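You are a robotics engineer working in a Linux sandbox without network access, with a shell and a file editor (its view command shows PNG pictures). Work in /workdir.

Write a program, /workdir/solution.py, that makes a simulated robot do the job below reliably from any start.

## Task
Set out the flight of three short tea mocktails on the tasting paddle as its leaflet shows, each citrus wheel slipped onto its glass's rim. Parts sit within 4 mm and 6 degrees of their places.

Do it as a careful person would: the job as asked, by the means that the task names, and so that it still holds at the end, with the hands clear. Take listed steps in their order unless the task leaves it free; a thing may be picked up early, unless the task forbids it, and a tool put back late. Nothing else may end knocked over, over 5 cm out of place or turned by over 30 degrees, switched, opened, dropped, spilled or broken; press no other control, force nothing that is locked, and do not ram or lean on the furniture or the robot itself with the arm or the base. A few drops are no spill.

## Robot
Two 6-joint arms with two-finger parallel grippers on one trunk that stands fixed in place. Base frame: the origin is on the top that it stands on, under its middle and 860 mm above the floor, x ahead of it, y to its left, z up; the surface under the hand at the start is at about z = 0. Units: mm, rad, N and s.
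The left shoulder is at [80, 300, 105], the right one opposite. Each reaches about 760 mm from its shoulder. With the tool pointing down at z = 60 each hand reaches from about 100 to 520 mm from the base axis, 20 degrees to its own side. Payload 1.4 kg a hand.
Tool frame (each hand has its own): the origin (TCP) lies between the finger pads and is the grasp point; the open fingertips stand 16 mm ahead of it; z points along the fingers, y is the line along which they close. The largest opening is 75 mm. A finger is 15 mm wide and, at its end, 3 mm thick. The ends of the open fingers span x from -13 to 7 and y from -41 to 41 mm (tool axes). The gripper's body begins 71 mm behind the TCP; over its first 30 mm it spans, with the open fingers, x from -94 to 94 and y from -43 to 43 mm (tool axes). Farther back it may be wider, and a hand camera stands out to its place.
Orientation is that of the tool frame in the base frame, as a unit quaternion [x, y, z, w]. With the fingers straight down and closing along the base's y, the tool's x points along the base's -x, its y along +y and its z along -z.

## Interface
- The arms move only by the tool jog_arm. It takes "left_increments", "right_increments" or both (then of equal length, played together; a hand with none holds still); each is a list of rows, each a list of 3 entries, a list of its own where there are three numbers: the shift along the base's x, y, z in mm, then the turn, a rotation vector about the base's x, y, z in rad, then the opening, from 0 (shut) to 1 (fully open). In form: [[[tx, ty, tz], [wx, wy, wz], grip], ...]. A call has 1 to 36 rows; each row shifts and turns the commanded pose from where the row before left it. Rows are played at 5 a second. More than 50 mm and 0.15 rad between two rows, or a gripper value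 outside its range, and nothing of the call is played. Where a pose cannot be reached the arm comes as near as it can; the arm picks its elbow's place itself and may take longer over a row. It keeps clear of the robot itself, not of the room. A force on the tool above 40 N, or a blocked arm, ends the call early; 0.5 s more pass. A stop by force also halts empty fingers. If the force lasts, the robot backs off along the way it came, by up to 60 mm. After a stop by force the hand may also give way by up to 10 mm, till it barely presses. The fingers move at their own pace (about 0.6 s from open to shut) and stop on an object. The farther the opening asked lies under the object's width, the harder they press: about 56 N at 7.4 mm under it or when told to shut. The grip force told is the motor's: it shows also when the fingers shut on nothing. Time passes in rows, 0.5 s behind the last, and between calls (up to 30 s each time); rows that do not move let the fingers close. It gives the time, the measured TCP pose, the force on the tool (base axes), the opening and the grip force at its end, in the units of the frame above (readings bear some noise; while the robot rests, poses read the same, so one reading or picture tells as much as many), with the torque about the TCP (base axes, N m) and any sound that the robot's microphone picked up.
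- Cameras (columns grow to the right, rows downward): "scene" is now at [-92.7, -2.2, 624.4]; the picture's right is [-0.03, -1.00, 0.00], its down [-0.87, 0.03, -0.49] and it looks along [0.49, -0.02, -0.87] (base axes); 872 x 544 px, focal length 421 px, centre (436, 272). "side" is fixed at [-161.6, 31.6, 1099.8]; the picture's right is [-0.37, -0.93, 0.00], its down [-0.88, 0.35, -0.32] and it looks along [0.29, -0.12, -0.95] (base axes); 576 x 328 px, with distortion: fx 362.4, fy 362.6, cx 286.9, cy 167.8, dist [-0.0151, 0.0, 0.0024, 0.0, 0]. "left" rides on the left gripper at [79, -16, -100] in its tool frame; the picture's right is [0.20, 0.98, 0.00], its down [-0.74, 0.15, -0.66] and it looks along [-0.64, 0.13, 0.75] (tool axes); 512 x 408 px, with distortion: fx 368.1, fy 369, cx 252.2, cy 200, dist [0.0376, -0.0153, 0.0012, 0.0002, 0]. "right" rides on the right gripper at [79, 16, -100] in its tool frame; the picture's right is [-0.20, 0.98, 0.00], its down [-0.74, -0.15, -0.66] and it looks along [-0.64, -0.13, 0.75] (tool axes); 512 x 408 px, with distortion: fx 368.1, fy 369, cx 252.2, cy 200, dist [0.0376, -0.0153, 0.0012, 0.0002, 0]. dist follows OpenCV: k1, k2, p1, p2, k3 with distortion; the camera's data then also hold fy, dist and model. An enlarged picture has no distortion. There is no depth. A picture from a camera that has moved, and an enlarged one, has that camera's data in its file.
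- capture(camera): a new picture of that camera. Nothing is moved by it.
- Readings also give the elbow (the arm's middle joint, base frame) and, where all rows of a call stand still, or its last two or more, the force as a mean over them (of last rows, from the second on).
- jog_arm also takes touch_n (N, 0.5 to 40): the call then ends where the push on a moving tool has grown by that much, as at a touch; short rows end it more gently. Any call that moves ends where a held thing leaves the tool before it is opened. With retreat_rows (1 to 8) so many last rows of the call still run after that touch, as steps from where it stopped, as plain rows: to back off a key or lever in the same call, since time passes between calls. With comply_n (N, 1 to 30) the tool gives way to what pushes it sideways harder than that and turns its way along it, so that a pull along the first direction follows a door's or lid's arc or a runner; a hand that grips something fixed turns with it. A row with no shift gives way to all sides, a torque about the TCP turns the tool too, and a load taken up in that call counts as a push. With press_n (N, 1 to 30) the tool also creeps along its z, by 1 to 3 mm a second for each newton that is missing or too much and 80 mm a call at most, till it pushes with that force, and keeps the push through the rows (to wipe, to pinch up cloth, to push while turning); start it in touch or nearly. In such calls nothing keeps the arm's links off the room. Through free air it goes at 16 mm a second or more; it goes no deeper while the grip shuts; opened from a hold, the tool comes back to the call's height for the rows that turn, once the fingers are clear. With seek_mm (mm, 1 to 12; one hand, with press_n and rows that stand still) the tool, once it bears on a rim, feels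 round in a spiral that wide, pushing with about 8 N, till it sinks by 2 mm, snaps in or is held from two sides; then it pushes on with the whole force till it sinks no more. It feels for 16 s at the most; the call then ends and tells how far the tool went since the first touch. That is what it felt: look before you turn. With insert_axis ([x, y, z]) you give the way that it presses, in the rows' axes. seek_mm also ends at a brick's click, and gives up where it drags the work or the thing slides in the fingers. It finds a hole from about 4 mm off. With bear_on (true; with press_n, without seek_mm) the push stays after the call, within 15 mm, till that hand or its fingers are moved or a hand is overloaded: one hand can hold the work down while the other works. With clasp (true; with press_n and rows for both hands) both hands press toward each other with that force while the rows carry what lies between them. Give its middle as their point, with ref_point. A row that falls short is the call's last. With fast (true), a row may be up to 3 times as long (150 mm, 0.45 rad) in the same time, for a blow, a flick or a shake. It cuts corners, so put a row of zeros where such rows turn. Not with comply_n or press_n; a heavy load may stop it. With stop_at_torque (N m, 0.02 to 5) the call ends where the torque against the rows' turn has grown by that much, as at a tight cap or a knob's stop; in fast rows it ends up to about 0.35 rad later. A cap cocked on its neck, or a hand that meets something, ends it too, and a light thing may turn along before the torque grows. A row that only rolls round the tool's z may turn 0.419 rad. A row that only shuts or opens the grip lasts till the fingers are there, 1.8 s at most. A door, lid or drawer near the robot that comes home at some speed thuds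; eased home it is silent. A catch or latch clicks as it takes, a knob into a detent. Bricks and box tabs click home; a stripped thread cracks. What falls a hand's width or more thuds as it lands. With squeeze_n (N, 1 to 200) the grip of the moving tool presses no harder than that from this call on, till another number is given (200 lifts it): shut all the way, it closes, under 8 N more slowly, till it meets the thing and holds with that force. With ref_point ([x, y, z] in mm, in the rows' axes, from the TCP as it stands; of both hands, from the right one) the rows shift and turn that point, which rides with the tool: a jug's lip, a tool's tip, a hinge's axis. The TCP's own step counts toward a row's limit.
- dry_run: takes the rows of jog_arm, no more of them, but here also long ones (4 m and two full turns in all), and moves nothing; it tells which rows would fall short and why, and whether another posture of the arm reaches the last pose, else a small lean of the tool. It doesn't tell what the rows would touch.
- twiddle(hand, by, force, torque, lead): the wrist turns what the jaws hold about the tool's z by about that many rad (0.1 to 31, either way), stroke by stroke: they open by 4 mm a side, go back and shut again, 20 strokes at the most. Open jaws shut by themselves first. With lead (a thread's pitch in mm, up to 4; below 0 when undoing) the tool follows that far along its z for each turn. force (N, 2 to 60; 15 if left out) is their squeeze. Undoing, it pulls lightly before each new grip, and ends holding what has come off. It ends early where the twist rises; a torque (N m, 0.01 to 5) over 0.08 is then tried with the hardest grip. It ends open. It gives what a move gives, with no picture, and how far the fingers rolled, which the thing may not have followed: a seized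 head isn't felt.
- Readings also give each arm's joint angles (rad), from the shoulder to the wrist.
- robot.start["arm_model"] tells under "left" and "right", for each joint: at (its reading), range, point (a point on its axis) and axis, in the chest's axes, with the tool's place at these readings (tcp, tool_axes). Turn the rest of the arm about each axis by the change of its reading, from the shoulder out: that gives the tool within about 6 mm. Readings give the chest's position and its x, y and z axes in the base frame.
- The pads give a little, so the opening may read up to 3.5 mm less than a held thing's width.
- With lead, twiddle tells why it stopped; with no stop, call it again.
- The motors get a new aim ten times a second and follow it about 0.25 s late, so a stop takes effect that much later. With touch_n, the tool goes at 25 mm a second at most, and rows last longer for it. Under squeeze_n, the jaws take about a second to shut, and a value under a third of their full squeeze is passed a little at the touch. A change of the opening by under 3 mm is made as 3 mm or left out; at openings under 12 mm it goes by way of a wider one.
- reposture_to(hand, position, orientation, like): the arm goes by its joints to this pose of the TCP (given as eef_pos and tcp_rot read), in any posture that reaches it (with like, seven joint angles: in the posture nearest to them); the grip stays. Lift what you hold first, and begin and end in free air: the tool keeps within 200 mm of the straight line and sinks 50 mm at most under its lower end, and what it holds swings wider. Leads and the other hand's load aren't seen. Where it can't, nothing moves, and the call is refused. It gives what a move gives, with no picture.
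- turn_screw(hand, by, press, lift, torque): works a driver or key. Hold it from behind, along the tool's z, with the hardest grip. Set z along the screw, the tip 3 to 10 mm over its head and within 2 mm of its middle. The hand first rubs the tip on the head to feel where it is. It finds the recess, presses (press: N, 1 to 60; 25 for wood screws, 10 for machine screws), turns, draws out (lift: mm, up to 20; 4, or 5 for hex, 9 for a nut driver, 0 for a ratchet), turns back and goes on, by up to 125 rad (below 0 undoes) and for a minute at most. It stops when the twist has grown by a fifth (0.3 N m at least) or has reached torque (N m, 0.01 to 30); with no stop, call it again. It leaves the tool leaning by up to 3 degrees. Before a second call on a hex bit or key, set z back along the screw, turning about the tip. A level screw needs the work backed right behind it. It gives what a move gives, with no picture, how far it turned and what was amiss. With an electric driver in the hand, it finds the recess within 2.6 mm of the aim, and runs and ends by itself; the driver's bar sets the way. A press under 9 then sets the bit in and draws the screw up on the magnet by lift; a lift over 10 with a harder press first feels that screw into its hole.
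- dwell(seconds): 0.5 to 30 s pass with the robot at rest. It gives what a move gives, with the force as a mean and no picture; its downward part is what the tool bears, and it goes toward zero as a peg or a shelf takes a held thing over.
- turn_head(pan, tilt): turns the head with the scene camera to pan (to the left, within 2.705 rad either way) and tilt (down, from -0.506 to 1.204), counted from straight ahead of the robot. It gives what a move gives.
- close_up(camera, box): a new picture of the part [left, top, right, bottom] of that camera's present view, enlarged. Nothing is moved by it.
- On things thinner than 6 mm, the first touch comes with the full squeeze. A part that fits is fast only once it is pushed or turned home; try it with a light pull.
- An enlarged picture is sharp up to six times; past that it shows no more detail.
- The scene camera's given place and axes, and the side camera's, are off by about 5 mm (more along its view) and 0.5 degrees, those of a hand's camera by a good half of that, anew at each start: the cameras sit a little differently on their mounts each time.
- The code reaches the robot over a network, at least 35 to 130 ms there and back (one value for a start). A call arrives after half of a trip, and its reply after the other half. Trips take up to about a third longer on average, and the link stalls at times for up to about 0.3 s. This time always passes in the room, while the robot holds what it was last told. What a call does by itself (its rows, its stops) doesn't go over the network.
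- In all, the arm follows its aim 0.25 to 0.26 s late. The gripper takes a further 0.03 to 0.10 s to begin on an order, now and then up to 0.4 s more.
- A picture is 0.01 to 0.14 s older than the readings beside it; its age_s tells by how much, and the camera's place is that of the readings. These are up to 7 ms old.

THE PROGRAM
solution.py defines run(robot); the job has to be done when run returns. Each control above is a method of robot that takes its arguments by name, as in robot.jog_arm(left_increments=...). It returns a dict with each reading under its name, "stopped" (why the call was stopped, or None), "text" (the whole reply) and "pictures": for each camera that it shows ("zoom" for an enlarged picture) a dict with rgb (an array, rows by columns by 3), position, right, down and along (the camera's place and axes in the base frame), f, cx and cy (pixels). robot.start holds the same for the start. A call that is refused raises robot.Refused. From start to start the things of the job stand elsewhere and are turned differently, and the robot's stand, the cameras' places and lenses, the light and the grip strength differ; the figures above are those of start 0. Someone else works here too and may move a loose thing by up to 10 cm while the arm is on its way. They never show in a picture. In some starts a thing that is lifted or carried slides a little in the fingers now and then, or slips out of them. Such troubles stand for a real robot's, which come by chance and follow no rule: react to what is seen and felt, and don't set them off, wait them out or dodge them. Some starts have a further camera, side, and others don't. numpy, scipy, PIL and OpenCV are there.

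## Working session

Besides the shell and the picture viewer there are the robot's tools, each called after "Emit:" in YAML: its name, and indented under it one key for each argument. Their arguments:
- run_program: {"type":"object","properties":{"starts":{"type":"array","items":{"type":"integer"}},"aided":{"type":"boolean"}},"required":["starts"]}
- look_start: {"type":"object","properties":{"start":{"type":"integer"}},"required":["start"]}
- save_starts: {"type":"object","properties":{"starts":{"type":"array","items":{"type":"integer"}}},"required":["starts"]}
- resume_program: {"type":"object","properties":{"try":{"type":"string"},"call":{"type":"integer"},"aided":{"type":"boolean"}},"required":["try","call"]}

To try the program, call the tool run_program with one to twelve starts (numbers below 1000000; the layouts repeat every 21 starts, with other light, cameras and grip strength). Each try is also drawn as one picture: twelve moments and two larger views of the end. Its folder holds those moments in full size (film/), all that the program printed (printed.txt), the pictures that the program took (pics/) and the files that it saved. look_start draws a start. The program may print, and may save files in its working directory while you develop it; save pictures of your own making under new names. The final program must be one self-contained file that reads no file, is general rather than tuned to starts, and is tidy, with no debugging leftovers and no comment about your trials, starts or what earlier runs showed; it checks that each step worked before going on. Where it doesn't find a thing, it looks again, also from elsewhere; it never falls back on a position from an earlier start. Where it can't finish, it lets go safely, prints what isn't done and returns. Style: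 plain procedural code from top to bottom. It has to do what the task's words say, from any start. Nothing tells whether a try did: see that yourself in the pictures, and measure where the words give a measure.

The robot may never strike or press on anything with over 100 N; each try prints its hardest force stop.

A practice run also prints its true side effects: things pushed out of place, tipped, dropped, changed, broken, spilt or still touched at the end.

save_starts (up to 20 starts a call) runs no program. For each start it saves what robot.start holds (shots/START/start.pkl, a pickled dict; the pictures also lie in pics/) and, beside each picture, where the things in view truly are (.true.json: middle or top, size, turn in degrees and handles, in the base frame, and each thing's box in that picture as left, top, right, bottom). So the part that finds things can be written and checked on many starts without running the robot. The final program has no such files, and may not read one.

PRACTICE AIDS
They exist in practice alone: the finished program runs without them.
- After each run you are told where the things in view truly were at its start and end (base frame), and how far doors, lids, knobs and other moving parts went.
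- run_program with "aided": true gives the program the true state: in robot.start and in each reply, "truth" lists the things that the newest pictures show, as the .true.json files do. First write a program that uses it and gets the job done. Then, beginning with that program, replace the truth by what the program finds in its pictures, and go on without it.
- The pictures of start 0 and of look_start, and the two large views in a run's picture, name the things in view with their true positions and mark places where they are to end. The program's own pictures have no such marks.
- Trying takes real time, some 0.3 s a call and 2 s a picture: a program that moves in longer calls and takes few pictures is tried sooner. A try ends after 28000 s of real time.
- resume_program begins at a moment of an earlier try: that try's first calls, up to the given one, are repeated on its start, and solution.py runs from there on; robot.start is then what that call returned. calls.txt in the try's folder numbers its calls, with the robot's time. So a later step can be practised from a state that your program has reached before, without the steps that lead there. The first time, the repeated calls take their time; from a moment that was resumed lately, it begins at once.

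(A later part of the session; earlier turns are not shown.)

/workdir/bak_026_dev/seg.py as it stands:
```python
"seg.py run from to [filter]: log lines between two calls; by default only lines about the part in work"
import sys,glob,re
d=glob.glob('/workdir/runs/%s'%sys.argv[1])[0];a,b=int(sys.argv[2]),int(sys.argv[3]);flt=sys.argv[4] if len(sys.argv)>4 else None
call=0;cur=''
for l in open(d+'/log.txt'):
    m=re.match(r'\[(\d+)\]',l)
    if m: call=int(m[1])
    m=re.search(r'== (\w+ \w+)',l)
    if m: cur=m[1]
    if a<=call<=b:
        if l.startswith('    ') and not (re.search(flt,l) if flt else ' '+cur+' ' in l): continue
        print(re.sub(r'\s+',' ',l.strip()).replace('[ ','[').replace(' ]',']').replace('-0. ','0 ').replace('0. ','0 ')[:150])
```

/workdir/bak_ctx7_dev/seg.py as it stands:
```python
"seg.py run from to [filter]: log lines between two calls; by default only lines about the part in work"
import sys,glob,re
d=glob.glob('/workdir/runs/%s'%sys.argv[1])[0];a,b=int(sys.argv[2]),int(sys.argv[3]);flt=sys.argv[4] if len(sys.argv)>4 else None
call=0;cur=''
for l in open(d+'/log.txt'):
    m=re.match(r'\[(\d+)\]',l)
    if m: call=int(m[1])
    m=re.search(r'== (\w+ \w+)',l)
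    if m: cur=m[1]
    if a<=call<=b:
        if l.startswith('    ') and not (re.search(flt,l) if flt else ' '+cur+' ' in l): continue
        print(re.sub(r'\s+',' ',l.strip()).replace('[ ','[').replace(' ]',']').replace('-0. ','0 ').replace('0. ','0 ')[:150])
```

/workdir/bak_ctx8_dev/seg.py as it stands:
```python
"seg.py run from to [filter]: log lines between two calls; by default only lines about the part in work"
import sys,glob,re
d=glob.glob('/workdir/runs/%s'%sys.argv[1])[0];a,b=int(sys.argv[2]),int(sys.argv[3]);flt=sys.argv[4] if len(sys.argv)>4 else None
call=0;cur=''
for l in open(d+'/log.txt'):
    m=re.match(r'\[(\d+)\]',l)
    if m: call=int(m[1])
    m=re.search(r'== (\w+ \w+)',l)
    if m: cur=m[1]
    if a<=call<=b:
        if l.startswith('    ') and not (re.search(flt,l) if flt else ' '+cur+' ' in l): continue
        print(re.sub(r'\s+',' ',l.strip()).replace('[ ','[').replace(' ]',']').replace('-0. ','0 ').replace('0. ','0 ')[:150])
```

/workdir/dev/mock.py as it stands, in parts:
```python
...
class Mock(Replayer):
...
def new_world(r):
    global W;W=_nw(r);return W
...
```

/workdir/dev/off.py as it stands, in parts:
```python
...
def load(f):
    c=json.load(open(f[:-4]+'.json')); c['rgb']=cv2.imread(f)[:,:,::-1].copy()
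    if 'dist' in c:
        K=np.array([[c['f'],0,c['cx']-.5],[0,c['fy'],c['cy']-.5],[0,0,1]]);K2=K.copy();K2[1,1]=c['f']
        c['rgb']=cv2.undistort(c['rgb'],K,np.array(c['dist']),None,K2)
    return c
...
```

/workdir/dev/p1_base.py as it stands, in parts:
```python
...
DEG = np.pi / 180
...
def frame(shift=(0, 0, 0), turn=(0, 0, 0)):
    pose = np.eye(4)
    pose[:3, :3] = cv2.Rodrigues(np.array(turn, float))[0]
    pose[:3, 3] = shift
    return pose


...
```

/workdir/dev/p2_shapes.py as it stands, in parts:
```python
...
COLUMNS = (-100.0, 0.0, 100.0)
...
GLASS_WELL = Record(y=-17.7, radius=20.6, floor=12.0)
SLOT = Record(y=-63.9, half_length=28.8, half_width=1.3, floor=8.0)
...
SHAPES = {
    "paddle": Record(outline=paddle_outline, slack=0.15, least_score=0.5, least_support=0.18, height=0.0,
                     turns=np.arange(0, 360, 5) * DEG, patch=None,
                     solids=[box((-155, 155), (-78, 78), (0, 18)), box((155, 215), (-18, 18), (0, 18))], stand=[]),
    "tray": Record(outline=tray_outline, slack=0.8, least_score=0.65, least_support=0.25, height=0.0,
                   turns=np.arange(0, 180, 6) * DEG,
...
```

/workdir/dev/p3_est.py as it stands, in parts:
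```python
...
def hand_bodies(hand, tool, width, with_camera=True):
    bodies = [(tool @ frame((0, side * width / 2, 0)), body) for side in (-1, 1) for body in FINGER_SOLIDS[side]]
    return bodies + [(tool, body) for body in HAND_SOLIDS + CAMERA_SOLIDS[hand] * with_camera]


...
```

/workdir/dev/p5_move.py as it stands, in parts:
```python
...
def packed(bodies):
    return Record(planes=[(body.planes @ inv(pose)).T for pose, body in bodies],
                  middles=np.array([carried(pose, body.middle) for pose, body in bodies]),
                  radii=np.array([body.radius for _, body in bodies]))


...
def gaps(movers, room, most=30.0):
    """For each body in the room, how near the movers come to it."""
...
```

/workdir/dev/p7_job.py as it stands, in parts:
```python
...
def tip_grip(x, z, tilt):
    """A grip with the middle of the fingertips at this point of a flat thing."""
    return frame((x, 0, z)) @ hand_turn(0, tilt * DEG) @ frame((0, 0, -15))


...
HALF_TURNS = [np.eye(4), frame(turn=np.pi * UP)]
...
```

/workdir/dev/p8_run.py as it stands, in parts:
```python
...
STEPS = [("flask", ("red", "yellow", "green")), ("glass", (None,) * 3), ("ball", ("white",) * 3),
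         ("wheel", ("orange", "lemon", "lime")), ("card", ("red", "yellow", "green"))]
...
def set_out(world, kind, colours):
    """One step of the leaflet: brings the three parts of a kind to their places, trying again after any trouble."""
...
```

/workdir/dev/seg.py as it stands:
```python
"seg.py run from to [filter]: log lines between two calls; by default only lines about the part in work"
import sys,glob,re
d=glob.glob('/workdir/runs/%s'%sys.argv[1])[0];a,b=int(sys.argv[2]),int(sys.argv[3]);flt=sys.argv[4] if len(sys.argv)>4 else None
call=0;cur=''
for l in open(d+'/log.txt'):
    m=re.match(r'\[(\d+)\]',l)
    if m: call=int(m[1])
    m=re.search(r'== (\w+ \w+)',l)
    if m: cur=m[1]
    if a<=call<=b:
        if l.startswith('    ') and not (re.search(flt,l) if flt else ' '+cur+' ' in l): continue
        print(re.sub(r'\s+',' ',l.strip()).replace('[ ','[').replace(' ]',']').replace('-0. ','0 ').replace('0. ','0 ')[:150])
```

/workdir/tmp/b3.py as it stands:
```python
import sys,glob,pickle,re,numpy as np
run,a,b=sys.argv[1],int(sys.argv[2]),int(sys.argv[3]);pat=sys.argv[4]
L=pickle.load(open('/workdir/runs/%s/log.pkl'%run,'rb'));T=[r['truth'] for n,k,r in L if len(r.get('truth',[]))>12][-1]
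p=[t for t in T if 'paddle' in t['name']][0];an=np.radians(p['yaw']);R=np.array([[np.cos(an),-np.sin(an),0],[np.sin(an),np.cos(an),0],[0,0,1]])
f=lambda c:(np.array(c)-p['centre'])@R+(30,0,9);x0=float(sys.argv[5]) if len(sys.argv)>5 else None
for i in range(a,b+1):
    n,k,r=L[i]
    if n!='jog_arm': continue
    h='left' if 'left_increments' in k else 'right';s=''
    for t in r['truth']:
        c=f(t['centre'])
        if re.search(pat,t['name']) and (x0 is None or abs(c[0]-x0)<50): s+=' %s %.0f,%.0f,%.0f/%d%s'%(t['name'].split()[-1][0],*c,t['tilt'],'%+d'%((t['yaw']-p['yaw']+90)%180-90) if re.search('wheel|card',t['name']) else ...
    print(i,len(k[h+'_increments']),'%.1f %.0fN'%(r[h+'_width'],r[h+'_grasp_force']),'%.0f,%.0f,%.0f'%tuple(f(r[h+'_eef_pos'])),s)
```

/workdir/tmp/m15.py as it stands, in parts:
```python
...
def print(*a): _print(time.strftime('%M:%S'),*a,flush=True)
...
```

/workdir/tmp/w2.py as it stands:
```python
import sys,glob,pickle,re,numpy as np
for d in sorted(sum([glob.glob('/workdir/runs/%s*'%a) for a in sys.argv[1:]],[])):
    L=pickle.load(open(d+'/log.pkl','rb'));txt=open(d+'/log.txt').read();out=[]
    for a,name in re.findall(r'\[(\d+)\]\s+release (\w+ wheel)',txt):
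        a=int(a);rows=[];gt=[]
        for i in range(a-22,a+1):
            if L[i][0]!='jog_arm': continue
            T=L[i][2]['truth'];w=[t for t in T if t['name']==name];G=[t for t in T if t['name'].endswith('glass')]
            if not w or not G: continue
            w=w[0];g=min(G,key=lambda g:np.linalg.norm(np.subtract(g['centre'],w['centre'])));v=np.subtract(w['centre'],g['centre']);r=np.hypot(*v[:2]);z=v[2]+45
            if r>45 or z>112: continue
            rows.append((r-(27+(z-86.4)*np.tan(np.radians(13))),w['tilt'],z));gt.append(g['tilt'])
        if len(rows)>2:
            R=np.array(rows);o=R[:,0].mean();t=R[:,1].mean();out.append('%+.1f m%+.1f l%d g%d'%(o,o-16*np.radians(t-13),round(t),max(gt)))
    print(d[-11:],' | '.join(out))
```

```bash
cd /workdir; python3 tmp/w2.py 028; python3 dev/seg.py 028_start67 712 756 'wheel|glass|paddle' | cut -c1-125 | tail -26; python3 tmp/b3.py 028_start67 734 755 'orange wheel|glass' -100 | cut -c1-100
```

```text
028_start52 -0.8 m-1.0 l14 g0 | +0.1 m+0.0 l13 g0 | -1.4 m-1.4 l13 g0
028_start53 +0.0 m+0.3 l12 g0 | -0.7 m-0.5 l12 g0 | -0.7 m-0.5 l12 g0
028_start54 -0.1 m-0.1 l13 g0 | -1.0 m-0.9 l12 g0 | -0.1 m-0.0 l13 g0
028_start55 -0.9 m-0.6 l12 g0 | -0.1 m+0.0 l13 g0 | -0.4 m-0.4 l13 g0
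028_start56 -0.1 m-0.4 l14 g0 | +0.7 m+0.7 l13 g0 | -0.4 m-0.4 l13 g0
028_start57 +0.7 m+0.7 l13 g0 | -0.5 m-0.5 l13 g0 | -1.2 m-1.2 l13 g0
028_start58 -0.0 m-0.0 l13 g0 | -0.1 m-0.1 l13 g0 | -1.0 m-1.0 l13 g0
028_start59 -0.4 m-0.3 l13 g0 | -0.8 m-0.8 l13 g0 | -0.3 m-0.2 l13 g0
028_start60 +1.4 m+0.9 l15 g0 | -0.8 m-0.8 l13 g0 | -0.5 m-0.5 l13 g0
028_start61 -0.3 m-0.3 l13 g0 | -0.4 m-0.4 l13 g0 | -0.7 m-0.7 l13 g0
028_start63 -0.9 m-0.6 l12 g0 | -0.7 m-0.7 l13 g0 | -0.7 m-0.7 l13 g0
028_start67 +0.7 m+0.8 l13 g1 | -0.5 m-0.3 l12 g0 | -0.5 m-0.4 l12 g0
r orange wheel 0.42/164 [0 0 0 0 -0.2 -0.] err [-5.6 -3.5 -1.1] tilt 12/12.8
[727] glide -0.8 0.5 in 10
r paddle 0.40/34 [-0.6 -0.4 0.5 0 0.1 0.] err [-5.9 -5.2 -0.] tilt 0/0.0
s paddle 0.44/17 [0 0 0 0 0 0.] err [-5.9 -5.3 -0.] tilt 0/0.0
r glass 5 0.40/118 [-0.2 0 0 0 0 0.] err [-3.6 -5.1 -0.] tilt 0/0.1
s glass 5 0.53/78 [0 0 0 0 0 -0.] err [-3.6 -5.1 -0.] tilt 0/0.1
r orange wheel 0.42/162 [0 0 0 0 -0.1 -0.] err [-5.4 -3.5 -0.7] tilt 12/12.8
[730] glide -1.7 0.4 in 1
r paddle 0.36/33 [-0.2 -0.5 0 0 0 0.1] err [-5.9 -5.3 -0.] tilt 0/0.0
s paddle 0.42/17 [0 0 0 0 0 0.] err [-5.9 -5.4 -0.] tilt 0/0.0
r glass 5 0.39/118 [-0.3 -0.1 0 0 0 0.] err [-3.6 -5.1 -0.] tilt 0/0.1
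s glass 5 0.54/76 [0 0 0 0 0 -0.] err [-3.6 -5.1 -0.] tilt 0/0.1
r orange wheel 0.43/163 [0 0 0 0 -0.1 0.] err [-5.6 -3.3 -1.] tilt 12/12.9
[733] glide -1.5 0.4 in 1
r paddle 0.33/32 [-0.1 -0.1 -0.1 0 0 -0.] err [-5.9 -5.3 -0.] tilt 0/0.0
s paddle 0.42/17 [0 0 0 0 0 0.] err [-5.9 -5.4 -0.] tilt 0/0.0
r glass 5 0.39/116 [0 0 0 0 0 0.] err [-3.6 -5.2 -0.] tilt 0/0.1
s glass 5 0.50/75 [0 0 0 0 0 -0.] err [-3.6 -5.2 -0.] tilt 0/0.1
r orange wheel 0.42/162 [0 0 0 0 -0.1 0.] err [-5.2 -4. -0.8] tilt 12/13.0
[752] glide -0.6 0.3 in 17
r paddle 0.21/18 [-0.1 0.1 -0.2 0 0 -0.] err [-5.9 -5.4 -0.] tilt 0/0.0
s paddle 0.43/35 [0 0 0 0 0 0.] err [-5.9 -5.4 -0.] tilt 0/0.0
r glass 5 0.41/114 [0.1 0.8 0.5 0 0 -0.1] err [-3.6 -5.2 -0.] tilt 0/0.1
s glass 5 0.51/38 [0 0 0 0 0 -0.] err [-3.6 -5.2 -0.] tilt 0/0.1
r orange wheel 0.40/159 [0 0.2 0.1 0.7 -0.2 0.3] err [-6. -3.8 -1.5] tilt 13/13.6
[754] release orange wheel [-0.3 -1.3 -0.8 -1. -1.7 -179.8] grip [2.7 -3. -13.1]
736 1 38.9 8N -70,-21,138  w -65,-19,130/13+0 g -100,-20,57/0
737 1 38.9 9N -71,-21,137  w -66,-18,129/13+0 g -100,-20,57/0
738 1 38.9 9N -71,-21,136  w -66,-18,128/13+0 g -100,-20,57/0
739 1 38.9 9N -72,-21,135  w -67,-19,128/13+0 g -100,-20,57/0
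740 1 38.9 9N -71,-21,131  w -66,-19,123/12+0 g -100,-20,57/0
741 1 38.9 8N -71,-21,129  w -67,-19,121/12+0 g -100,-20,57/0
742 1 38.9 10N -72,-21,128  w -67,-19,121/13+0 g -100,-20,57/0
743 1 38.9 9N -73,-21,128  w -68,-19,120/13+0 g -100,-20,57/0
744 1 38.9 9N -73,-21,125  w -68,-19,117/13+0 g -100,-20,57/0
745 1 38.9 9N -74,-21,123  w -68,-18,116/13+0 g -100,-20,57/0
746 1 38.9 9N -74,-21,121  w -69,-19,113/13+0 g -100,-20,57/0
747 1 38.9 9N -74,-21,120  w -69,-19,112/13+0 g -100,-20,57/0
748 1 38.9 9N -75,-21,119  w -70,-18,111/13+0 g -100,-20,57/0
749 1 38.9 9N -75,-21,114  w -69,-19,106/13+0 g -99,-20,57/1
750 1 38.9 9N -75,-21,114  w -70,-19,106/13+0 g -100,-19,57/0
751 1 38.9 9N -76,-22,114  w -71,-19,107/13+1 g -100,-20,57/0
752 1 38.9 9N -76,-21,112  w -71,-19,105/13+1 g -100,-20,57/0
755 3 53.9 0N -77,-21,111  w -72,-19,98/13+3 g -100,-20,57/0
```

```bash
cd /workdir; python3 dev/seg.py 028_start60 735 775 'wheel|glass|paddle' | cut -c1-125 | tail -24; python3 tmp/b3.py 028_start60 755 777 'orange wheel|glass' -100 | cut -c1-100
```

```text
[736] travel right [310.7 170 145.6] miss [-1.6 0.4 3.8]
r orange wheel 0.54/168 [-0.1 -0.2 0.5 0 0.7 0.2] err [4.3 2.3 0.4] tilt 16/15.5
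r paddle 0.43/42 [-0.5 1.2 -0.1 0.2 0.1 -0.] err [2.5 1.5 -0.] tilt 0/0.0
r glass 6 0.41/119 [0.3 0.4 0.8 -0.1 0 -0.] err [3.4 0.8 -0.] tilt 0/0.1
s glass 6 0.49/16 [0 0 0 0 0 0.] err [3.4 0.8 -0.] tilt 0/0.1
[739] WIDE glass 6 True 0.41 0.49 0.50 0.53 0.65 0.50 [0.4 -0.6 0.5 -0.5 -0.4 0.] err [3.1 0.7 0.4] tilt 0/0.6
r orange wheel 0.36/168 [0 0 0.1 0 0.1 0.1] err [3. 2.6 -0.3] tilt 16/15.3
[756] glide -0.9 0.5 in 17
r paddle 0.37/43 [-0.3 0.1 1.4 0.1 0.1 -0.] err [2.5 1.6 -0.] tilt 0/0.0
r glass 6 0.51/104 [0.2 0.1 0.3 -0.1 0 -0.] err [3.1 0.6 0.5] tilt 0/0.6
r orange wheel 0.38/168 [0 0 0 0.1 0 0.] err [2.9 2.8 -0.2] tilt 15/14.7
[771] glide 7.0 0.9 in 13
r paddle 0.32/32 [0.5 -0.3 0.2 0 -0.1 0.] err [2.5 1.6 -0.] tilt 0/0.0
r glass 6 0.48/101 [-0.1 -0.2 0.1 0 0 0.] err [3.1 0.6 0.5] tilt 0/0.7
r orange wheel 0.39/168 [0 0 0.3 0.5 0.1 0.2] err [2.8 3.3 -0.8] tilt 16/15.1
[773] Trying again: the orange wheel did not go in.
r orange wheel 0.63/168 [-0.1 -0.2 0.2 -0.4 -0.3 -0.1] err [3.2 2.4 -1.] tilt 16/15.5
755 1 39.9 5N -66,-11,134  w -67,-19,130/15+0 g -101,-19,57/0
756 1 39.9 5N -65,-12,133  w -66,-19,129/15+0 g -101,-19,57/0
759 1 39.9 5N -65,-12,132  w -66,-20,128/15+0 g -101,-19,57/0
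760 1 39.9 6N -65,-12,131  w -66,-20,127/15+0 g -101,-19,57/0
761 1 39.9 5N -65,-11,130  w -66,-19,126/15+0 g -101,-19,57/0
762 1 39.9 6N -66,-11,130  w -67,-19,126/15+0 g -101,-19,57/0
763 1 39.9 5N -67,-11,128  w -68,-19,125/15+0 g -101,-19,57/0
764 1 39.9 6N -67,-11,127  w -68,-19,124/15+0 g -101,-19,57/0
765 1 39.9 5N -68,-11,124  w -68,-19,121/15+0 g -101,-19,57/0
766 1 39.9 5N -67,-11,119  w -68,-19,115/15+0 g -101,-19,57/0
767 1 39.9 5N -68,-11,120  w -69,-18,116/15+0 g -101,-19,57/0
768 1 39.9 5N -69,-11,120  w -69,-18,116/15+0 g -101,-19,57/0
769 1 39.9 5N -68,-11,118  w -69,-18,114/15+0 g -101,-19,57/0
770 1 39.9 5N -69,-11,117  w -69,-18,114/15+0 g -101,-19,57/0
771 1 39.9 5N -70,-12,116  w -70,-18,113/16+0 g -101,-19,57/0
774 4 39.9 5N -70,-12,116  w -71,-18,113/16+0 g -101,-19,57/0
776 1 39.9 5N -72,-11,120  w -72,-17,116/16+0 g -102,-19,57/2
777 1 39.9 5N -71,-11,122  w -72,-18,118/16+0 g -102,-19,57/1
```

```bash
cd /workdir; export OMP_NUM_THREADS=1 OPENBLAS_NUM_THREADS=1; python3 dev/ov.py 028_start60 2 760 757 772; cp tmp/a.png tmp/b.png; python3 dev/ov.py 028_start67 2 760 734 753; python3 -c "
import cv2,numpy as np
a=cv2.imread('/workdir/tmp/b.png');b=cv2.imread('/workdir/tmp/a.png');cv2.imwrite('/workdir/tmp/a.png',np.vstack([a,b]))"
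```

```text
(no output)
```

View /workdir/tmp/a.png

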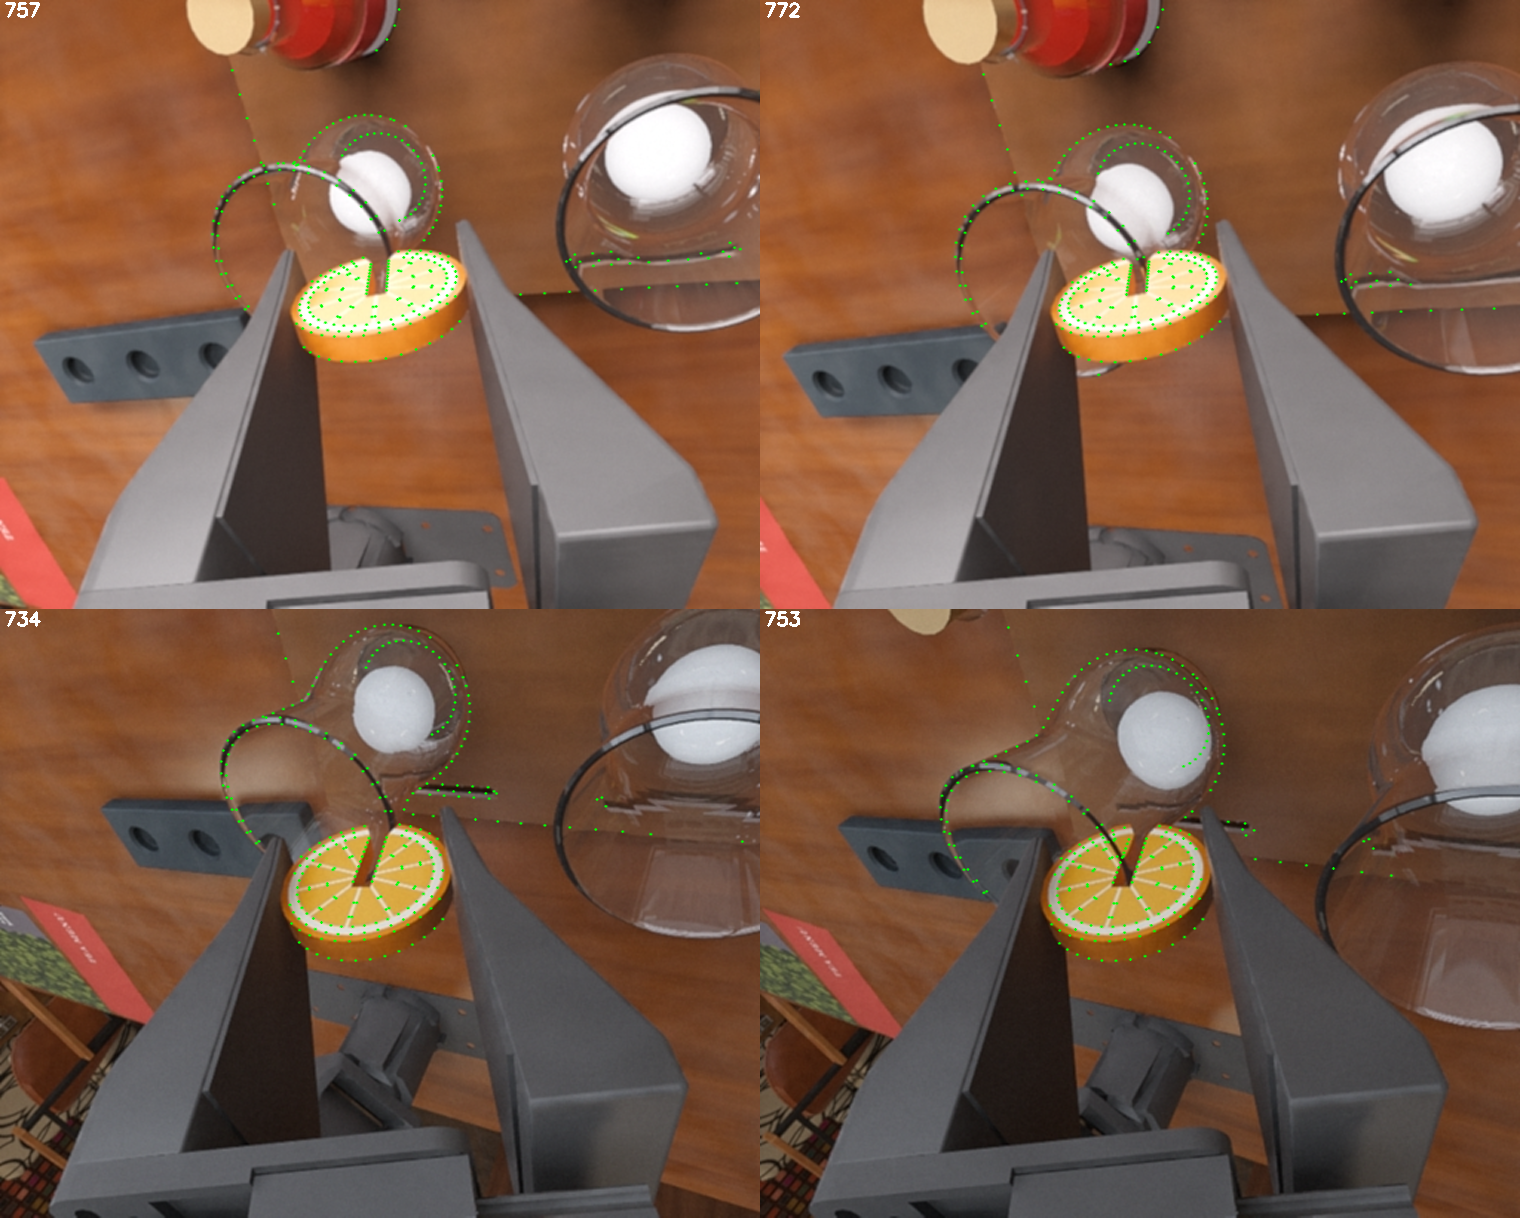

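```bash
cd /workdir; python3 dev/seg.py 028_start55 1085 1156 'card' | cut -c1-125 | tail -34; python3 tmp/b3.py 028_start55 1140 1164 'yellow name|glass' 0 | cut -c1-100
```

```text
[1086] glide -0.3 0.1 in 9
r yellow card 0.51/45 [0 0 -0.1 0 0 0.] err [-3.8 -1.2 -0.6] tilt 3/2.6
s yellow card 0.63/66 [-0.1 0 -0.5 0 0.1 -0.] err [-3.8 -2.2 -1.1] tilt 3/2.6
[1090] glide -1.8 0.1 in 2
r yellow card 0.61/45 [0 0 0 0 0 0.] err [-3.9 -1.1 -0.7] tilt 3/2.6
s yellow card 0.33/66 [0.4 -0.1 -0.7 0.1 -0.1 0.] err [-3. -1.5 -1.5] tilt 2/2.7
[1092] WIDE yellow card True 0.61 0.33 0.65 0.48 0.67 0.52 [0.5 0.2 -2.5 -0.5 -0.5 -0.6] err [-2.5 -1.5 -3.7] tilt 2/2.3
[1097] glide -5.3 0.5 in 5
r yellow card 0.49/46 [-0.1 0 0.1 0.1 0 0.1] err [-2.9 -1.6 -4.] tilt 2/2.3
s yellow card 0.69/68 [-0.1 0 0.2 0 0.1 0.] err [-2.8 -1.5 -3.8] tilt 2/2.3
[1107] glide 0.1 2.0 in 8
r yellow card 0.40/16 [-0.4 -0.2 0.2 -0.2 0.4 -0.1] err [-3.1 -3. -6.3] tilt 6/2.6
s yellow card 0.61/50 [-2.8 0.3 2.4 0.2 4.8 -0.] err [-3. -1.8 -4.] tilt 6/5.1
[1109] Trying again: the yellow card did not go in.
r yellow card 0.62/21 [0.3 -0.2 0.1 0.1 -0.3 0.5] err [-3.2 -2.2 -4.3] tilt 6/4.9
[1120] glide 0.3 0.3 in 9
[1121] travel right [225.8 -49.9 87.8] miss [-1.7 1. 2.3]
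r yellow card 0.74/43 [-2.9 0.1 1.8 0.2 2.6 0.2] err [-3.6 -0.2 -1.4] tilt 2/3.6
r yellow card 0.61/43 [0 0 -0.1 0 0 0.] err [-3.4 -0.9 -1.5] tilt 2/3.5
s yellow card 0.46/81 [1.1 -0.1 0.7 0.1 -0.7 -0.1] err [-3.6 -1.8 -0.8] tilt 2/2.9
[1124] WIDE yellow card True 0.61 0.46 0.67 0.52 0.71 0.57 [0.4 -0.1 1.1 0.7 -0.4 -0.1] err [-4. -1.9 0.4] tilt 2/2.8
[1137] glide -0.2 0.0 in 13
r yellow card 0.59/41 [0 0 -0.1 0 0 0.1] err [-4.7 -2.6 0.3] tilt 0/0.6
s yellow card 0.54/68 [-0.8 0 -0.8 -0.3 0.2 -0.] err [-4.5 -1.9 -0.5] tilt 0/0.3
[1141] glide -1.3 0.2 in 2
r yellow card 0.56/43 [0 0 -0.1 0 0 0.] err [-4.3 -1.6 -0.9] tilt 0/0.1
s yellow card 0.55/68 [-0.1 0 -0.1 -0.2 0 -0.] err [-4.3 -1.5 -1.1] tilt 0/0.1
[1151] glide 0.8 0.7 in 8
r yellow card 0.42/16 [0.6 0.2 -0.1 0.1 -0.4 0.1] err [-4. -1.1 -1.4] tilt 0/0.3
s yellow card 0.63/43 [-0.1 0.1 0.7 0 0.3 -0.1] err [-4. -2.1 -0.7] tilt 0/0.2
[1153] release yellow card [0.1 0.5 1.3 0.2 0 -0.2] grip [22.3 0.1 35.]
1140 1 1.0 18N 25,-68,76  c -1,-66,43/0+0 g -0,-19,57/0
1141 1 1.0 18N 26,-69,75  c 0,-66,42/0+0 g -0,-19,57/0
1144 1 1.0 18N 26,-69,74  c 1,-66,42/0+0 g -0,-19,57/0
1145 1 1.0 18N 27,-68,73  c 1,-66,40/0+0 g -0,-19,57/0
1146 1 1.0 18N 25,-68,71  c 0,-65,39/0+0 g -0,-19,57/0
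1147 1 1.0 17N 26,-68,68  c 1,-65,36/0+0 g -0,-19,57/0
1148 1 1.0 18N 25,-68,68  c 0,-64,36/0+0 g -0,-19,57/0
1149 1 1.0 18N 26,-68,66  c 1,-65,33/0+0 g -0,-19,57/0
1150 1 1.0 18N 25,-68,64  c 0,-65,32/0+0 g -0,-19,57/0
1151 1 1.0 18N 25,-69,62  c 1,-65,30/0+0 g -0,-19,57/0
1154 3 6.1 0N 26,-69,62  c 0,-65,28/0+0 g -0,-18,57/1
1155 1 6.1 0N 26,-67,64  c 0,-65,28/0+0 g -0,-18,57/1
1156 1 6.1 0N 27,-68,67  c 0,-65,28/0+0 g -0,-19,57/0
1157 1 6.1 0N 28,-68,70  c 0,-65,28/0+0 g -0,-19,57/0
1158 1 6.1 0N 30,-68,73  c 0,-65,28/0+0 g -0,-19,57/0
1159 1 6.1 0N 32,-68,77  c 0,-65,28/0+0 g -0,-19,57/0
1160 1 6.1 0N 33,-68,82  c 0,-65,28/0+0 g -0,-19,57/0
1161 1 6.1 0N 35,-67,87  c 0,-65,28/0+0 g -0,-19,57/0
1162 1 6.1 0N 36,-68,89  c 0,-65,28/0+0 g -0,-19,57/0
```

```bash
cd /workdir; cat > tmp/c1.py <<'E'
import sys,glob,pickle,re,numpy as np
for d in sorted(sum([glob.glob('/workdir/runs/%s*'%a) for a in sys.argv[1:]],[])):
    L=pickle.load(open(d+'/log.pkl','rb'));txt=open(d+'/log.txt').read();out=[]
    T=[r['truth'] for n,k,r in L if len(r.get('truth',[]))>12][-1];p=[t for t in T if 'paddle' in t['name']][0];an=np.radians(p['yaw']);R=np.array([[np.cos(an),-np.sin(an),0],[np.sin(an),np.cos(an),0],[0,0,1]])
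    f=lambda c:(np.array(c)-p['centre'])@R+(30,0,9)
    for a,col,v in re.findall(r'\[(\d+)\]\s+release (\w+) card \[([^\]]*)\]',txt):
        a=int(a);v=[float(x) for x in v.split()];J=[i for i in range(a-6,min(a+16,len(L))) if L[i][0]=='jog_arm']
        get=lambda i:([t for t in L[i][2]['truth'] if t['name']==col+' name card']+[None])[0]
        b=get([i for i in J if i<=a][-1]);A=[get(i) for i in J if i>a][:9]
        if b is None or None in A or abs(f(b['centre'])[1]+64)>6: continue
        g=max(t['tilt'] for i in J for t in L[i][2]['truth'] if t['name'].endswith('glass'))
        out.append('%s e%+.1f z%d t%d>%s%s'%(col[0],v[3]*(1 if abs(v[5])<90 else 1),b['centre'][2]-28,b['tilt'],''.join(str(min(9,x['tilt'])) for x in (A[0],A[1],A[2],A[-1])),' G%d'%g if g else ''))
    print(d[-11:-8],d[-2:],' | '.join(out))
E
python3 tmp/c1.py 026 027 028
```

```text
026 23 r e+0.8 z0 t1>0000 | y e+2.1 z0 t2>0010 | g e+1.1 z0 t1>0000
026 33 g e+0.9 z0 t1>4000 | r e-1.0 z1 t1>0000 | y e+2.1 z0 t2>5455 | y e+1.4 z0 t2>1100
026 34 r e+1.4 z0 t1>1000 | g e+1.2 z0 t1>0000 | y e+1.5 z0 t1>0000
026 35 r e+3.2 z3 t3>4666 | r e+0.9 z3 t1>0444 | y e+3.4 z2 t3>4444 | y e+1.9 z1 t3>0200 | g e+0.9 z2 t1>0000
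026 36 r e+1.8 z1 t2>0000 | g e+0.8 z1 t1>0000 | y e+1.9 z0 t1>0000
026 38 r e-0.8 z3 t1>0200 | g e+0.7 z0 t1>0100 | y e+2.5 z0 t3>0000
026 39 g e+1.9 z1 t2>0000 | r e+1.1 z1 t1>0000 | y e+2.1 z1 t3>2020
026 40 g e+4.3 z2 t4>5555 | g e+0.7 z0 t1>0000 | r e+1.4 z0 t2>0000 | y e+1.5 z1 t2>0000
027 42 r e+1.6 z0 t2>0000 | g e+1.2 z0 t2>1000 | y e+1.9 z0 t2>0000
027 43 g e+2.3 z0 t2>0010 | r e+1.6 z1 t2>0000 | y e+2.4 z2 t3>1020
027 44 r e+1.6 z2 t2>0000 | y e+0.9 z2 t2>0000 | g e+2.0 z1 t2>0000
027 45 r e+0.9 z0 t1>0000 | g e+0.1 z2 t1>0000 | y e+3.0 z1 t3>3334
027 46 
027 47 r e+1.3 z1 t2>0133 | g e+2.2 z0 t2>0000 | y e+2.4 z1 t3>0000
027 48 r e+1.6 z0 t1>0000 | g e+1.2 z1 t1>0000 | y e+2.2 z0 t2>0100
027 49 g e+1.8 z0 t2>0000 | r e+1.2 z0 t1>0000 | y e+2.1 z0 t3>1123
027 50 
027 51 g e+1.7 z1 t2>0000 | r e+1.1 z0 t1>0000 | y e+2.5 z0 t3>0000
028 52 r e+0.9 z1 t1>0000 | g e+0.8 z0 t2>0334 | y e+0.9 z2 t2>0000
028 53 r e+1.0 z0 t1>0000 | g e+1.4 z2 t1>0000 | y e+2.8 z0 t3>2245 | y e+2.5 z1 t2>0000
028 54 g e+1.3 z1 t1>0015
028 55 r e+1.2 z1 t1>0000 | g e+1.4 z0 t2>0000 | y e+0.2 z2 t0>0000 G1
028 56 r e+3.5 z1 t4>7777 | r e+1.2 z2 t2>0666 | y e+3.6 z2 t4>3555 | y e+1.4 z1 t2>0000 | g e-1.1 z3 t2>0000
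028 57 r e+1.1 z0 t1>0000 | g e+0.6 z0 t1>0000 | y e+1.8 z0 t2>0000
028 58 r e+1.6 z0 t1>0000 | g e+1.0 z0 t1>0000 | y e+2.4 z0 t3>1000
028 59 r e+1.1 z1 t1>0000 | g e+0.8 z1 t1>0000 | y e+2.2 z0 t2>0000
028 60 g e+2.2 z0 t3>0000 | r e+2.1 z0 t2>0110 | y e+1.6 z0 t2>0020
028 61 g e+2.8 z0 t3>1010 | g e+0.5 z0 t0>0000 | r e+2.1 z0 t2>0110 | y e+1.8 z0 t2>0000
028 63 r e+4.7 z0 t1>0000 | g e+1.9 z1 t2>0000 | y e+2.3 z1 t2>0020
028 67 g e+3.0 z0 t4>4444 | r e+0.5 z2 t2>0000 | y e+1.3 z2 t4>0000
```

```bash
cd /workdir; python3 dev/seg.py 028_start54 925 1050 'card' | cut -c1-125 | grep -v glide | tail -42
```

```text
[933] travel right [291.7 -130.9 143.1] miss [0.6 -2.4 2.3]
[968] release lime wheel [0 0.4 0.8 -0.1 -0.2 0.] grip [0.1 -0.9 -15.7]
[980] sits lime wheel True [0.4 0.1 -0.1 -1.1 0.3 1.8]
[980] == green card 2 right 9.1 tilt 34 t None
[982] travel right [426.8 34.1 146.1] miss [-0.3 -2.3 0.1]
s red card 0.70/65 [0.2 0.3 0 0 0 -0.4] err [4.4 2.2 0.] tilt 0/0.0
s yellow card 0.37/65 [-0.1 -0.1 0 0 0 0.2] err [6.3 1.3 -0.] tilt 0/0.0
r green card 0.32/59 [-0.3 -4. 0 0 0 -1.1] err [1.7 2.8 0.] tilt 0/0.0
s green card 0.30/65 [1.4 -0.4 0 0 0 0.1] err [1.2 1.5 -0.] tilt 0/0.0
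[985] travel right [433.2 43.4 91.7] miss [-0.4 -1.8 0.]
r green card 0.33/62 [0.3 -0.4 -0.5 -0.1 -0.1 -0.] err [1.2 1.5 -0.] tilt 0/0.0
r green card 0.29/65 [0.7 0.2 -1. -0.1 -0.1 -0.2] err [1.2 1.5 -0.] tilt 0/0.0
[1001] shut 0.9 33.3
r green card 0.73/43 [-1.1 0 0.7 0 1. -0.1] err [4.3 2.4 1.3] tilt 0/1.3
[1012] travel right [244.8 -125.8 85.8] miss [-2.8 -0.8 4.1]
r green card 0.70/43 [-0.1 -0.1 0 -0.1 0.2 0.1] err [5.3 1.5 -0.4] tilt 2/0.9
r green card 0.64/43 [0 0 0 0.1 0.1 0.] err [6.3 1.9 -0.1] tilt 2/1.0
s green card 0.71/83 [0.9 0 -0.9 0.3 -0.7 -0.1] err [6.2 1.2 -1.] tilt 2/1.7
r green card 0.61/43 [0 0 0 0 0 -0.] err [6.1 1. -0.8] tilt 1/0.9
s green card 0.46/83 [0.1 0 -0.1 0 -0.2 -0.] err [6.1 1. -0.9] tilt 1/0.9
r green card 0.37/15 [0.3 0.1 -0.1 0.1 -0.1 0.] err [5.4 1.1 -0.7] tilt 1/1.3
s green card 0.61/55 [0 0 -0.1 0 0 -0.] err [5.5 1.1 -0.8] tilt 1/1.3
[1037] release green card [-0.1 0.2 0.2 1.3 -0.3 -0.1] grip [21.8 0.1 35.9]
r green card 0.31/39 [0 0.3 0.1 -0.3 -0.1 -2.5] err [3.8 1. 0.1] tilt 5/0.7
s green card 0.34/74 [0.2 0.2 3.3 0.2 -0.7 -0.4] err [3.9 1.1 3.4] tilt 5/1.2
[1049] WIDE green card True 0.31 0.34 0.37 0.24 0.62 0.33 [-0.2 -0.6 -4.6 -6.2 0.8 2.9] err [5.6 1.1 -1.3] tilt 5/5.3
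[1049] sits green card False [-0.1 0 -1.2 -5.3 0 -0.]
[1049] The green card does not sit right; setting it again.
[1049] Trying again: no way is found to bring the green card to its place.
```

```bash
cd /workdir; export OMP_NUM_THREADS=1 OPENBLAS_NUM_THREADS=1; cat dev/exp13.py | head -24; head -12 runs/026_start3[3468]/log.txt | grep -i -E "open|width" | cut -c1-220 | head; sed -n 151,203p dev/p2_shapes.py
```

```text
TIME_LIMIT=2300
_shut0=shut;_once=[]
def shut(world,hand,squeeze):
    if squeeze==15 and not _once:
        _once.append(1)
        for w in (6,6.5,7):
            s=''
            for _ in range(7):
                _O['shut'](world,hand,squeeze);t0=_LG.L[-1][2]['t'];world.arms[hand].grip=w/75;jog(world,hand,[],1);r=_LG.L[-1][2];s+=' %.1f(%.1f)'%(r[hand+'_width'],r['t']-t0)
            print('EXP',w,s)
        _O['open_to'](world,hand,20)
    _shut0(world,hand,squeeze)
def card_outline(eye):
    """The card's printed face looks along -y; its origin is the middle of its lower edge."""
    face, end = np.sign(eye[1]), 28 * np.sign(eye[0])
    corners = [(-28, face, 0), (28, face, 0), (28, face, 40), (-28, face, 40)]
    rows = [line(corners[k - 1], corners[k], 3) for k in range(4)] + [line((-28, -face, 40), (28, -face, 40), 3)]
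    return np.vstack(rows + [line((end, -face, 0), (end, -face, 40), 3)] * int(abs(eye[0]) > 28))


def tray_outline(eye):
    corners = [(-87, -26, 14), (87, -26, 14), (87, 26, 14), (-87, 26, 14)]
    return np.vstack([line(corners[k - 1], corners[k], 6) for k in range(4)])


def fingers_outline(eye):
    """The contours of the fully open fingertips, from the hand's own camera."""
    near = [(10.2, 49, -30), (9.9, 43.5, -16.8), (9.1, 39.5, 9.7), (5.8, 37.5, 14.9), (-3.8, 37.5, 15), (-16.2, 37.5, 0.5)]
    far = [(7.8, -49, -25.6), (8.6, -43.5, -15.4), (7.5, -39.5, 13), (6.1, -37.5, 14.3), (-4.6, -37.5, 14.1), (-19.8, -37.5, -3.3)]
    contours = np.array([near, far]) * (1, np.sign(eye[1]), 1)
    return np.vstack([line(start, end, 1.5) for contour in contours for start, end in zip(contour, contour[1:])])


# A finger's cross sections, from its tip back: z, least and most x, inner and outer y.
FINGER = np.array([(15.5, -5, 6.5, 0, 2.2), (-15, -33, 7.5, 0, 6.5), (-34, -58, 7.5, 1.5, 16), (-64, -94, 7.5, 3, 27)])


def finger_solid(first, side):
    return solid([(x, side * y, z) for z, x0, x1, y0, y1 in FINGER[first:first + 2] for x in (x0, x1) for y in (y0, y1)])


FINGER_SOLIDS = {side: [finger_solid(first, side) for first in range(3)] for side in (-1, 1)}
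HAND_SOLIDS = [box((-94, 7), (-45, 45), (-98, -64)), drum([(32, -190), (32, -98)], frame((-44.3, 0, 0)))]
CAMERA_SOLIDS = {hand: [box((70, 104), sorted((-SIDE[hand], -35 * SIDE[hand])), (-126, -92)),
                        box((-15, 75), sorted((5 * SIDE[hand], -22 * SIDE[hand])), (-120, -105))] for hand in SIDE}

# For each kind of thing: its outline and how far that may be off; the least likeness for a find and
# the least share of the outline on edges for a fit; the height of its origin where it waits; the
# turns under which it looks different; points that show its colour; its solids and those of its stand.
SHAPES = {
    "paddle": Record(outline=paddle_outline, slack=0.15, least_score=0.5, least_support=0.18, height=0.0,
                     turns=np.arange(0, 360, 5) * DEG, patch=None,
                     solids=[box((-155, 155), (-78, 78), (0, 18)), box((155, 215), (-18, 18), (0, 18))], stand=[]),
    "tray": Record(outline=tray_outline, slack=0.8, least_score=0.65, least_support=0.25, height=0.0,
                   turns=np.arange(0, 180, 6) * DEG,
                   patch=np.array([(x, y, 14) for x in (-75, -25, 25, 75) for y in (-20, 20)]),
                   solids=[box((-87, 87), (-26, 26), (0, 14))], stand=[]),
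    "flask": Record(outline=flask_outline, slack=0.25, least_score=0.36, least_support=0.25, height=0.0,
                    turns=[0.0], patch=np.vstack([ring(11, z, 6) for z in (16, 28, 40)]),
                    solids=[drum([(19, 0), (19, 52), (9, 70)]), drum([(9.5, 70), (9.5, 97)])], stand=[]),
    "glass": Record(outline=glass_outline, slack=0.5, least_score=0.55, least_support=0.25, height=0.0,
                    turns=[0.0], patch=None,
                    solids=[drum([(20, 0), (28.5, 20), (28.5, 32), (22.7, 58)]), *staves((22.7, 58), (29, 90), 2.2)],
                    stand=[]),
    "ball": Record(outline=ball_outline, slack=0.2, least_score=0.6, least_support=0.3, height=15.0,
```

```bash
cd /workdir; export OMP_NUM_THREADS=1 OPENBLAS_NUM_THREADS=1; grep -h EXP runs/026_start3[3468]/log.txt | cut -c1-120; cat > tmp/c2.py <<'E'
"model gaps of card settings, standard scene"
sys_argv=__import__('sys').argv;__name__='x';exec(open('/workdir/dev/mock.py').read());MOVE=False;S=int(sys_argv[1])
R=Mock(pickle.load(open(f'/workdir/shots/{S}/start.pkl','rb')));w=new_world(R)
for kind,colours in STEPS[:4]: set_out(w,kind,colours)
th=w.things['yellow card'];import dill;dill=None
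E
cat > tmp/c2.py <<'E'
"model gaps of the hand around a card slot, with glasses, wheels and flasks in place"
exec(open('/workdir/dev/off.py').read())
B=[];N=[]
for c,x in enumerate(COLUMNS):
    G=frame((x,GLASS_WELL.y,12))
    for b in SHAPES['glass'].solids: B.append((G,b));N.append('glass%d'%c)
    B.append((G@frame((27,0,86.4),(0,13*DEG,0)),SHAPES['wheel'].solids[0]));N.append('wheel%d'%c)
    B.append((frame((x,SLOT.y,8)),SHAPES['card'].solids[0]));N.append('card%d'%c)
N=np.array(N)
for col in (1,0):
  keep=N!='card%d'%col;room=packed([b for b,k in zip(B,keep) if k]);n=N[keep]
  for hand,turn in (('right',0),('right',1)):
    for x in (-22,):
      for tilt in (10,20,27,34,41,48):
        s=''
        for rise in (0,4):
          for lean in (0,1,2):
            tool=frame((COLUMNS[col],SLOT.y,8+rise))@frame((0,-0.4,0),(lean*DEG,0,0))@HALF_TURNS[turn]@tip_grip(x,35.5,tilt)
            g=gaps(hand_bodies(hand,tool,6),room);s+=' %s:%4.1f'%(n[g.argmin()][0]+n[g.argmin()][-1],g.min())
          s+=' |'
        print('col',col,'turn',turn,'tilt',tilt,s)
E
python3 tmp/c2.py
```

```text
[948] EXP 6  5.8(1.0) 5.8(0.8) 5.8(0.9) 5.8(1.0) 5.8(1.0) 5.8(0.9) 5.8(0.8)
[962] EXP 6.5  5.8(0.8) 5.8(1.0) 5.8(1.0) 5.8(1.0) 5.8(0.9) 5.8(1.0) 5.8(1.0)
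[976] EXP 7  7.8(1.0) 6.8(0.8) 6.0(0.8) 7.9(1.0) 6.8(0.8) 6.0(1.0) 7.9(1.0)
[968] EXP 6  6.0(0.8) 6.0(0.9) 6.0(1.0) 6.0(0.8) 6.0(0.9) 6.0(0.8) 6.0(0.9)
[982] EXP 6.5  6.0(1.0) 6.0(1.0) 6.0(1.0) 6.0(0.8) 6.0(0.9) 6.0(1.0) 6.0(0.9)
[996] EXP 7  7.8(1.0) 6.8(1.0) 6.0(1.0) 7.8(1.0) 7.5(1.3) 6.5(0.9) 6.0(0.8)
[931] EXP 6  5.8(1.0) 5.8(1.2) 5.8(1.1) 6.0(1.0) 6.0(0.9) 6.0(1.0) 6.0(1.0)
[945] EXP 6.5  6.0(0.8) 6.0(1.1) 6.0(0.8) 6.0(1.0) 6.0(0.8) 6.0(0.9) 6.0(1.0)
[959] EXP 7  7.8(1.1) 6.7(1.0) 6.0(1.0) 7.8(0.8) 6.9(0.9) 6.2(1.0) 7.8(1.0)
[1035] EXP 6  5.7(1.0) 5.9(0.8) 5.9(1.0) 6.2(0.8) 5.9(0.8) 5.9(1.0) 5.9(1.0)
[1049] EXP 6.5  5.9(1.0) 5.9(0.8) 5.9(0.9) 5.9(0.8) 5.9(0.8) 5.9(1.0) 5.9(1.0)
[1063] EXP 7  7.9(1.0) 7.5(1.2) 6.6(1.0) 6.2(1.0) 7.9(0.9) 7.5(1.3) 6.6(1.0)
col 1 turn 0 tilt 10  g1: 0.2 g1: 1.4 g1: 2.8 | g1: 0.3 g1: 1.8 g1: 2.8 |
col 1 turn 0 tilt 20  g1: 0.3 g1: 1.6 g1: 2.7 | g1: 1.3 g1: 2.3 g1: 3.0 |
col 1 turn 0 tilt 27  w0:-1.4 w0: 0.4 w0: 2.2 | w0:-1.4 w0: 0.4 w0: 2.2 |
col 1 turn 0 tilt 34  w0:-1.4 w0: 0.3 w0: 2.0 | w0:-1.4 w0: 0.3 w0: 2.0 |
col 1 turn 0 tilt 41  w0:-1.4 g0:-1.0 g0:-0.3 | w0:-1.4 w0: 0.2 g0: 1.2 |
col 1 turn 0 tilt 48  w0:-1.4 g0:-0.2 g0: 0.4 | w0:-1.4 g0:-0.2 g0: 0.3 |
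col 1 turn 1 tilt 10  g1: 0.2 g1: 1.4 g1: 2.8 | g1: 0.3 g1: 1.8 g1: 2.8 |
col 1 turn 1 tilt 20  g1: 0.3 g1: 1.6 g1: 2.7 | g1: 1.3 g1: 2.3 g1: 3.0 |
col 1 turn 1 tilt 27  g1: 1.5 g1: 3.0 g1: 3.3 | g1: 2.2 g1: 3.7 g1: 4.3 |
col 1 turn 1 tilt 34  g2: 3.1 g1: 3.6 g1: 4.4 | g1: 4.0 g1: 5.4 g1: 6.0 |
col 1 turn 1 tilt 41  g2:-0.4 g2:-1.0 g2:-0.3 | g2: 0.3 g2: 0.7 g2: 1.2 |
col 1 turn 1 tilt 48  g2:-0.9 g2:-0.2 g2:-0.5 | g2:-0.4 g2:-0.2 g2: 0.3 |
col 0 turn 0 tilt 10  g0: 0.2 g0: 1.4 g0: 2.8 | g0: 0.3 g0: 1.8 g0: 2.8 |
col 0 turn 0 tilt 20  g0: 0.3 g0: 1.6 g0: 2.7 | g0: 1.3 g0: 2.3 g0: 3.0 |
col 0 turn 0 tilt 27  g0: 1.5 g0: 3.0 g0: 3.3 | g0: 2.2 g0: 3.7 g0: 4.3 |
col 0 turn 0 tilt 34  g0: 3.2 g0: 3.6 g0: 4.4 | g0: 4.0 g0: 5.4 g0: 6.0 |
col 0 turn 0 tilt 41  g0: 5.8 g0: 6.1 g0: 6.8 | g0: 5.2 g0: 6.8 g0: 8.0 |
col 0 turn 0 tilt 48  g0: 7.2 g0: 7.4 g0: 7.7 | g0: 8.6 g0: 9.4 g0:10.2 |
col 0 turn 1 tilt 10  g0: 0.2 g0: 1.4 g0: 2.8 | g0: 0.3 g0: 1.8 g0: 2.8 |
col 0 turn 1 tilt 20  g0: 0.3 g0: 1.6 g0: 2.7 | g0: 1.3 g0: 2.3 g0: 3.0 |
col 0 turn 1 tilt 27  g0: 1.5 g0: 3.0 g0: 3.3 | g0: 2.2 g0: 3.7 g0: 4.3 |
col 0 turn 1 tilt 34  g1: 3.1 g0: 3.6 g0: 4.4 | g0: 4.0 g0: 5.4 g0: 6.0 |
col 0 turn 1 tilt 41  g1:-0.4 g1:-1.0 g1:-0.3 | g1: 0.3 g1: 0.7 g1: 1.2 |
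col 0 turn 1 tilt 48  g1:-0.9 g1:-0.2 g1:-0.5 | g1:-0.4 g1:-0.2 g1: 0.3 |
```

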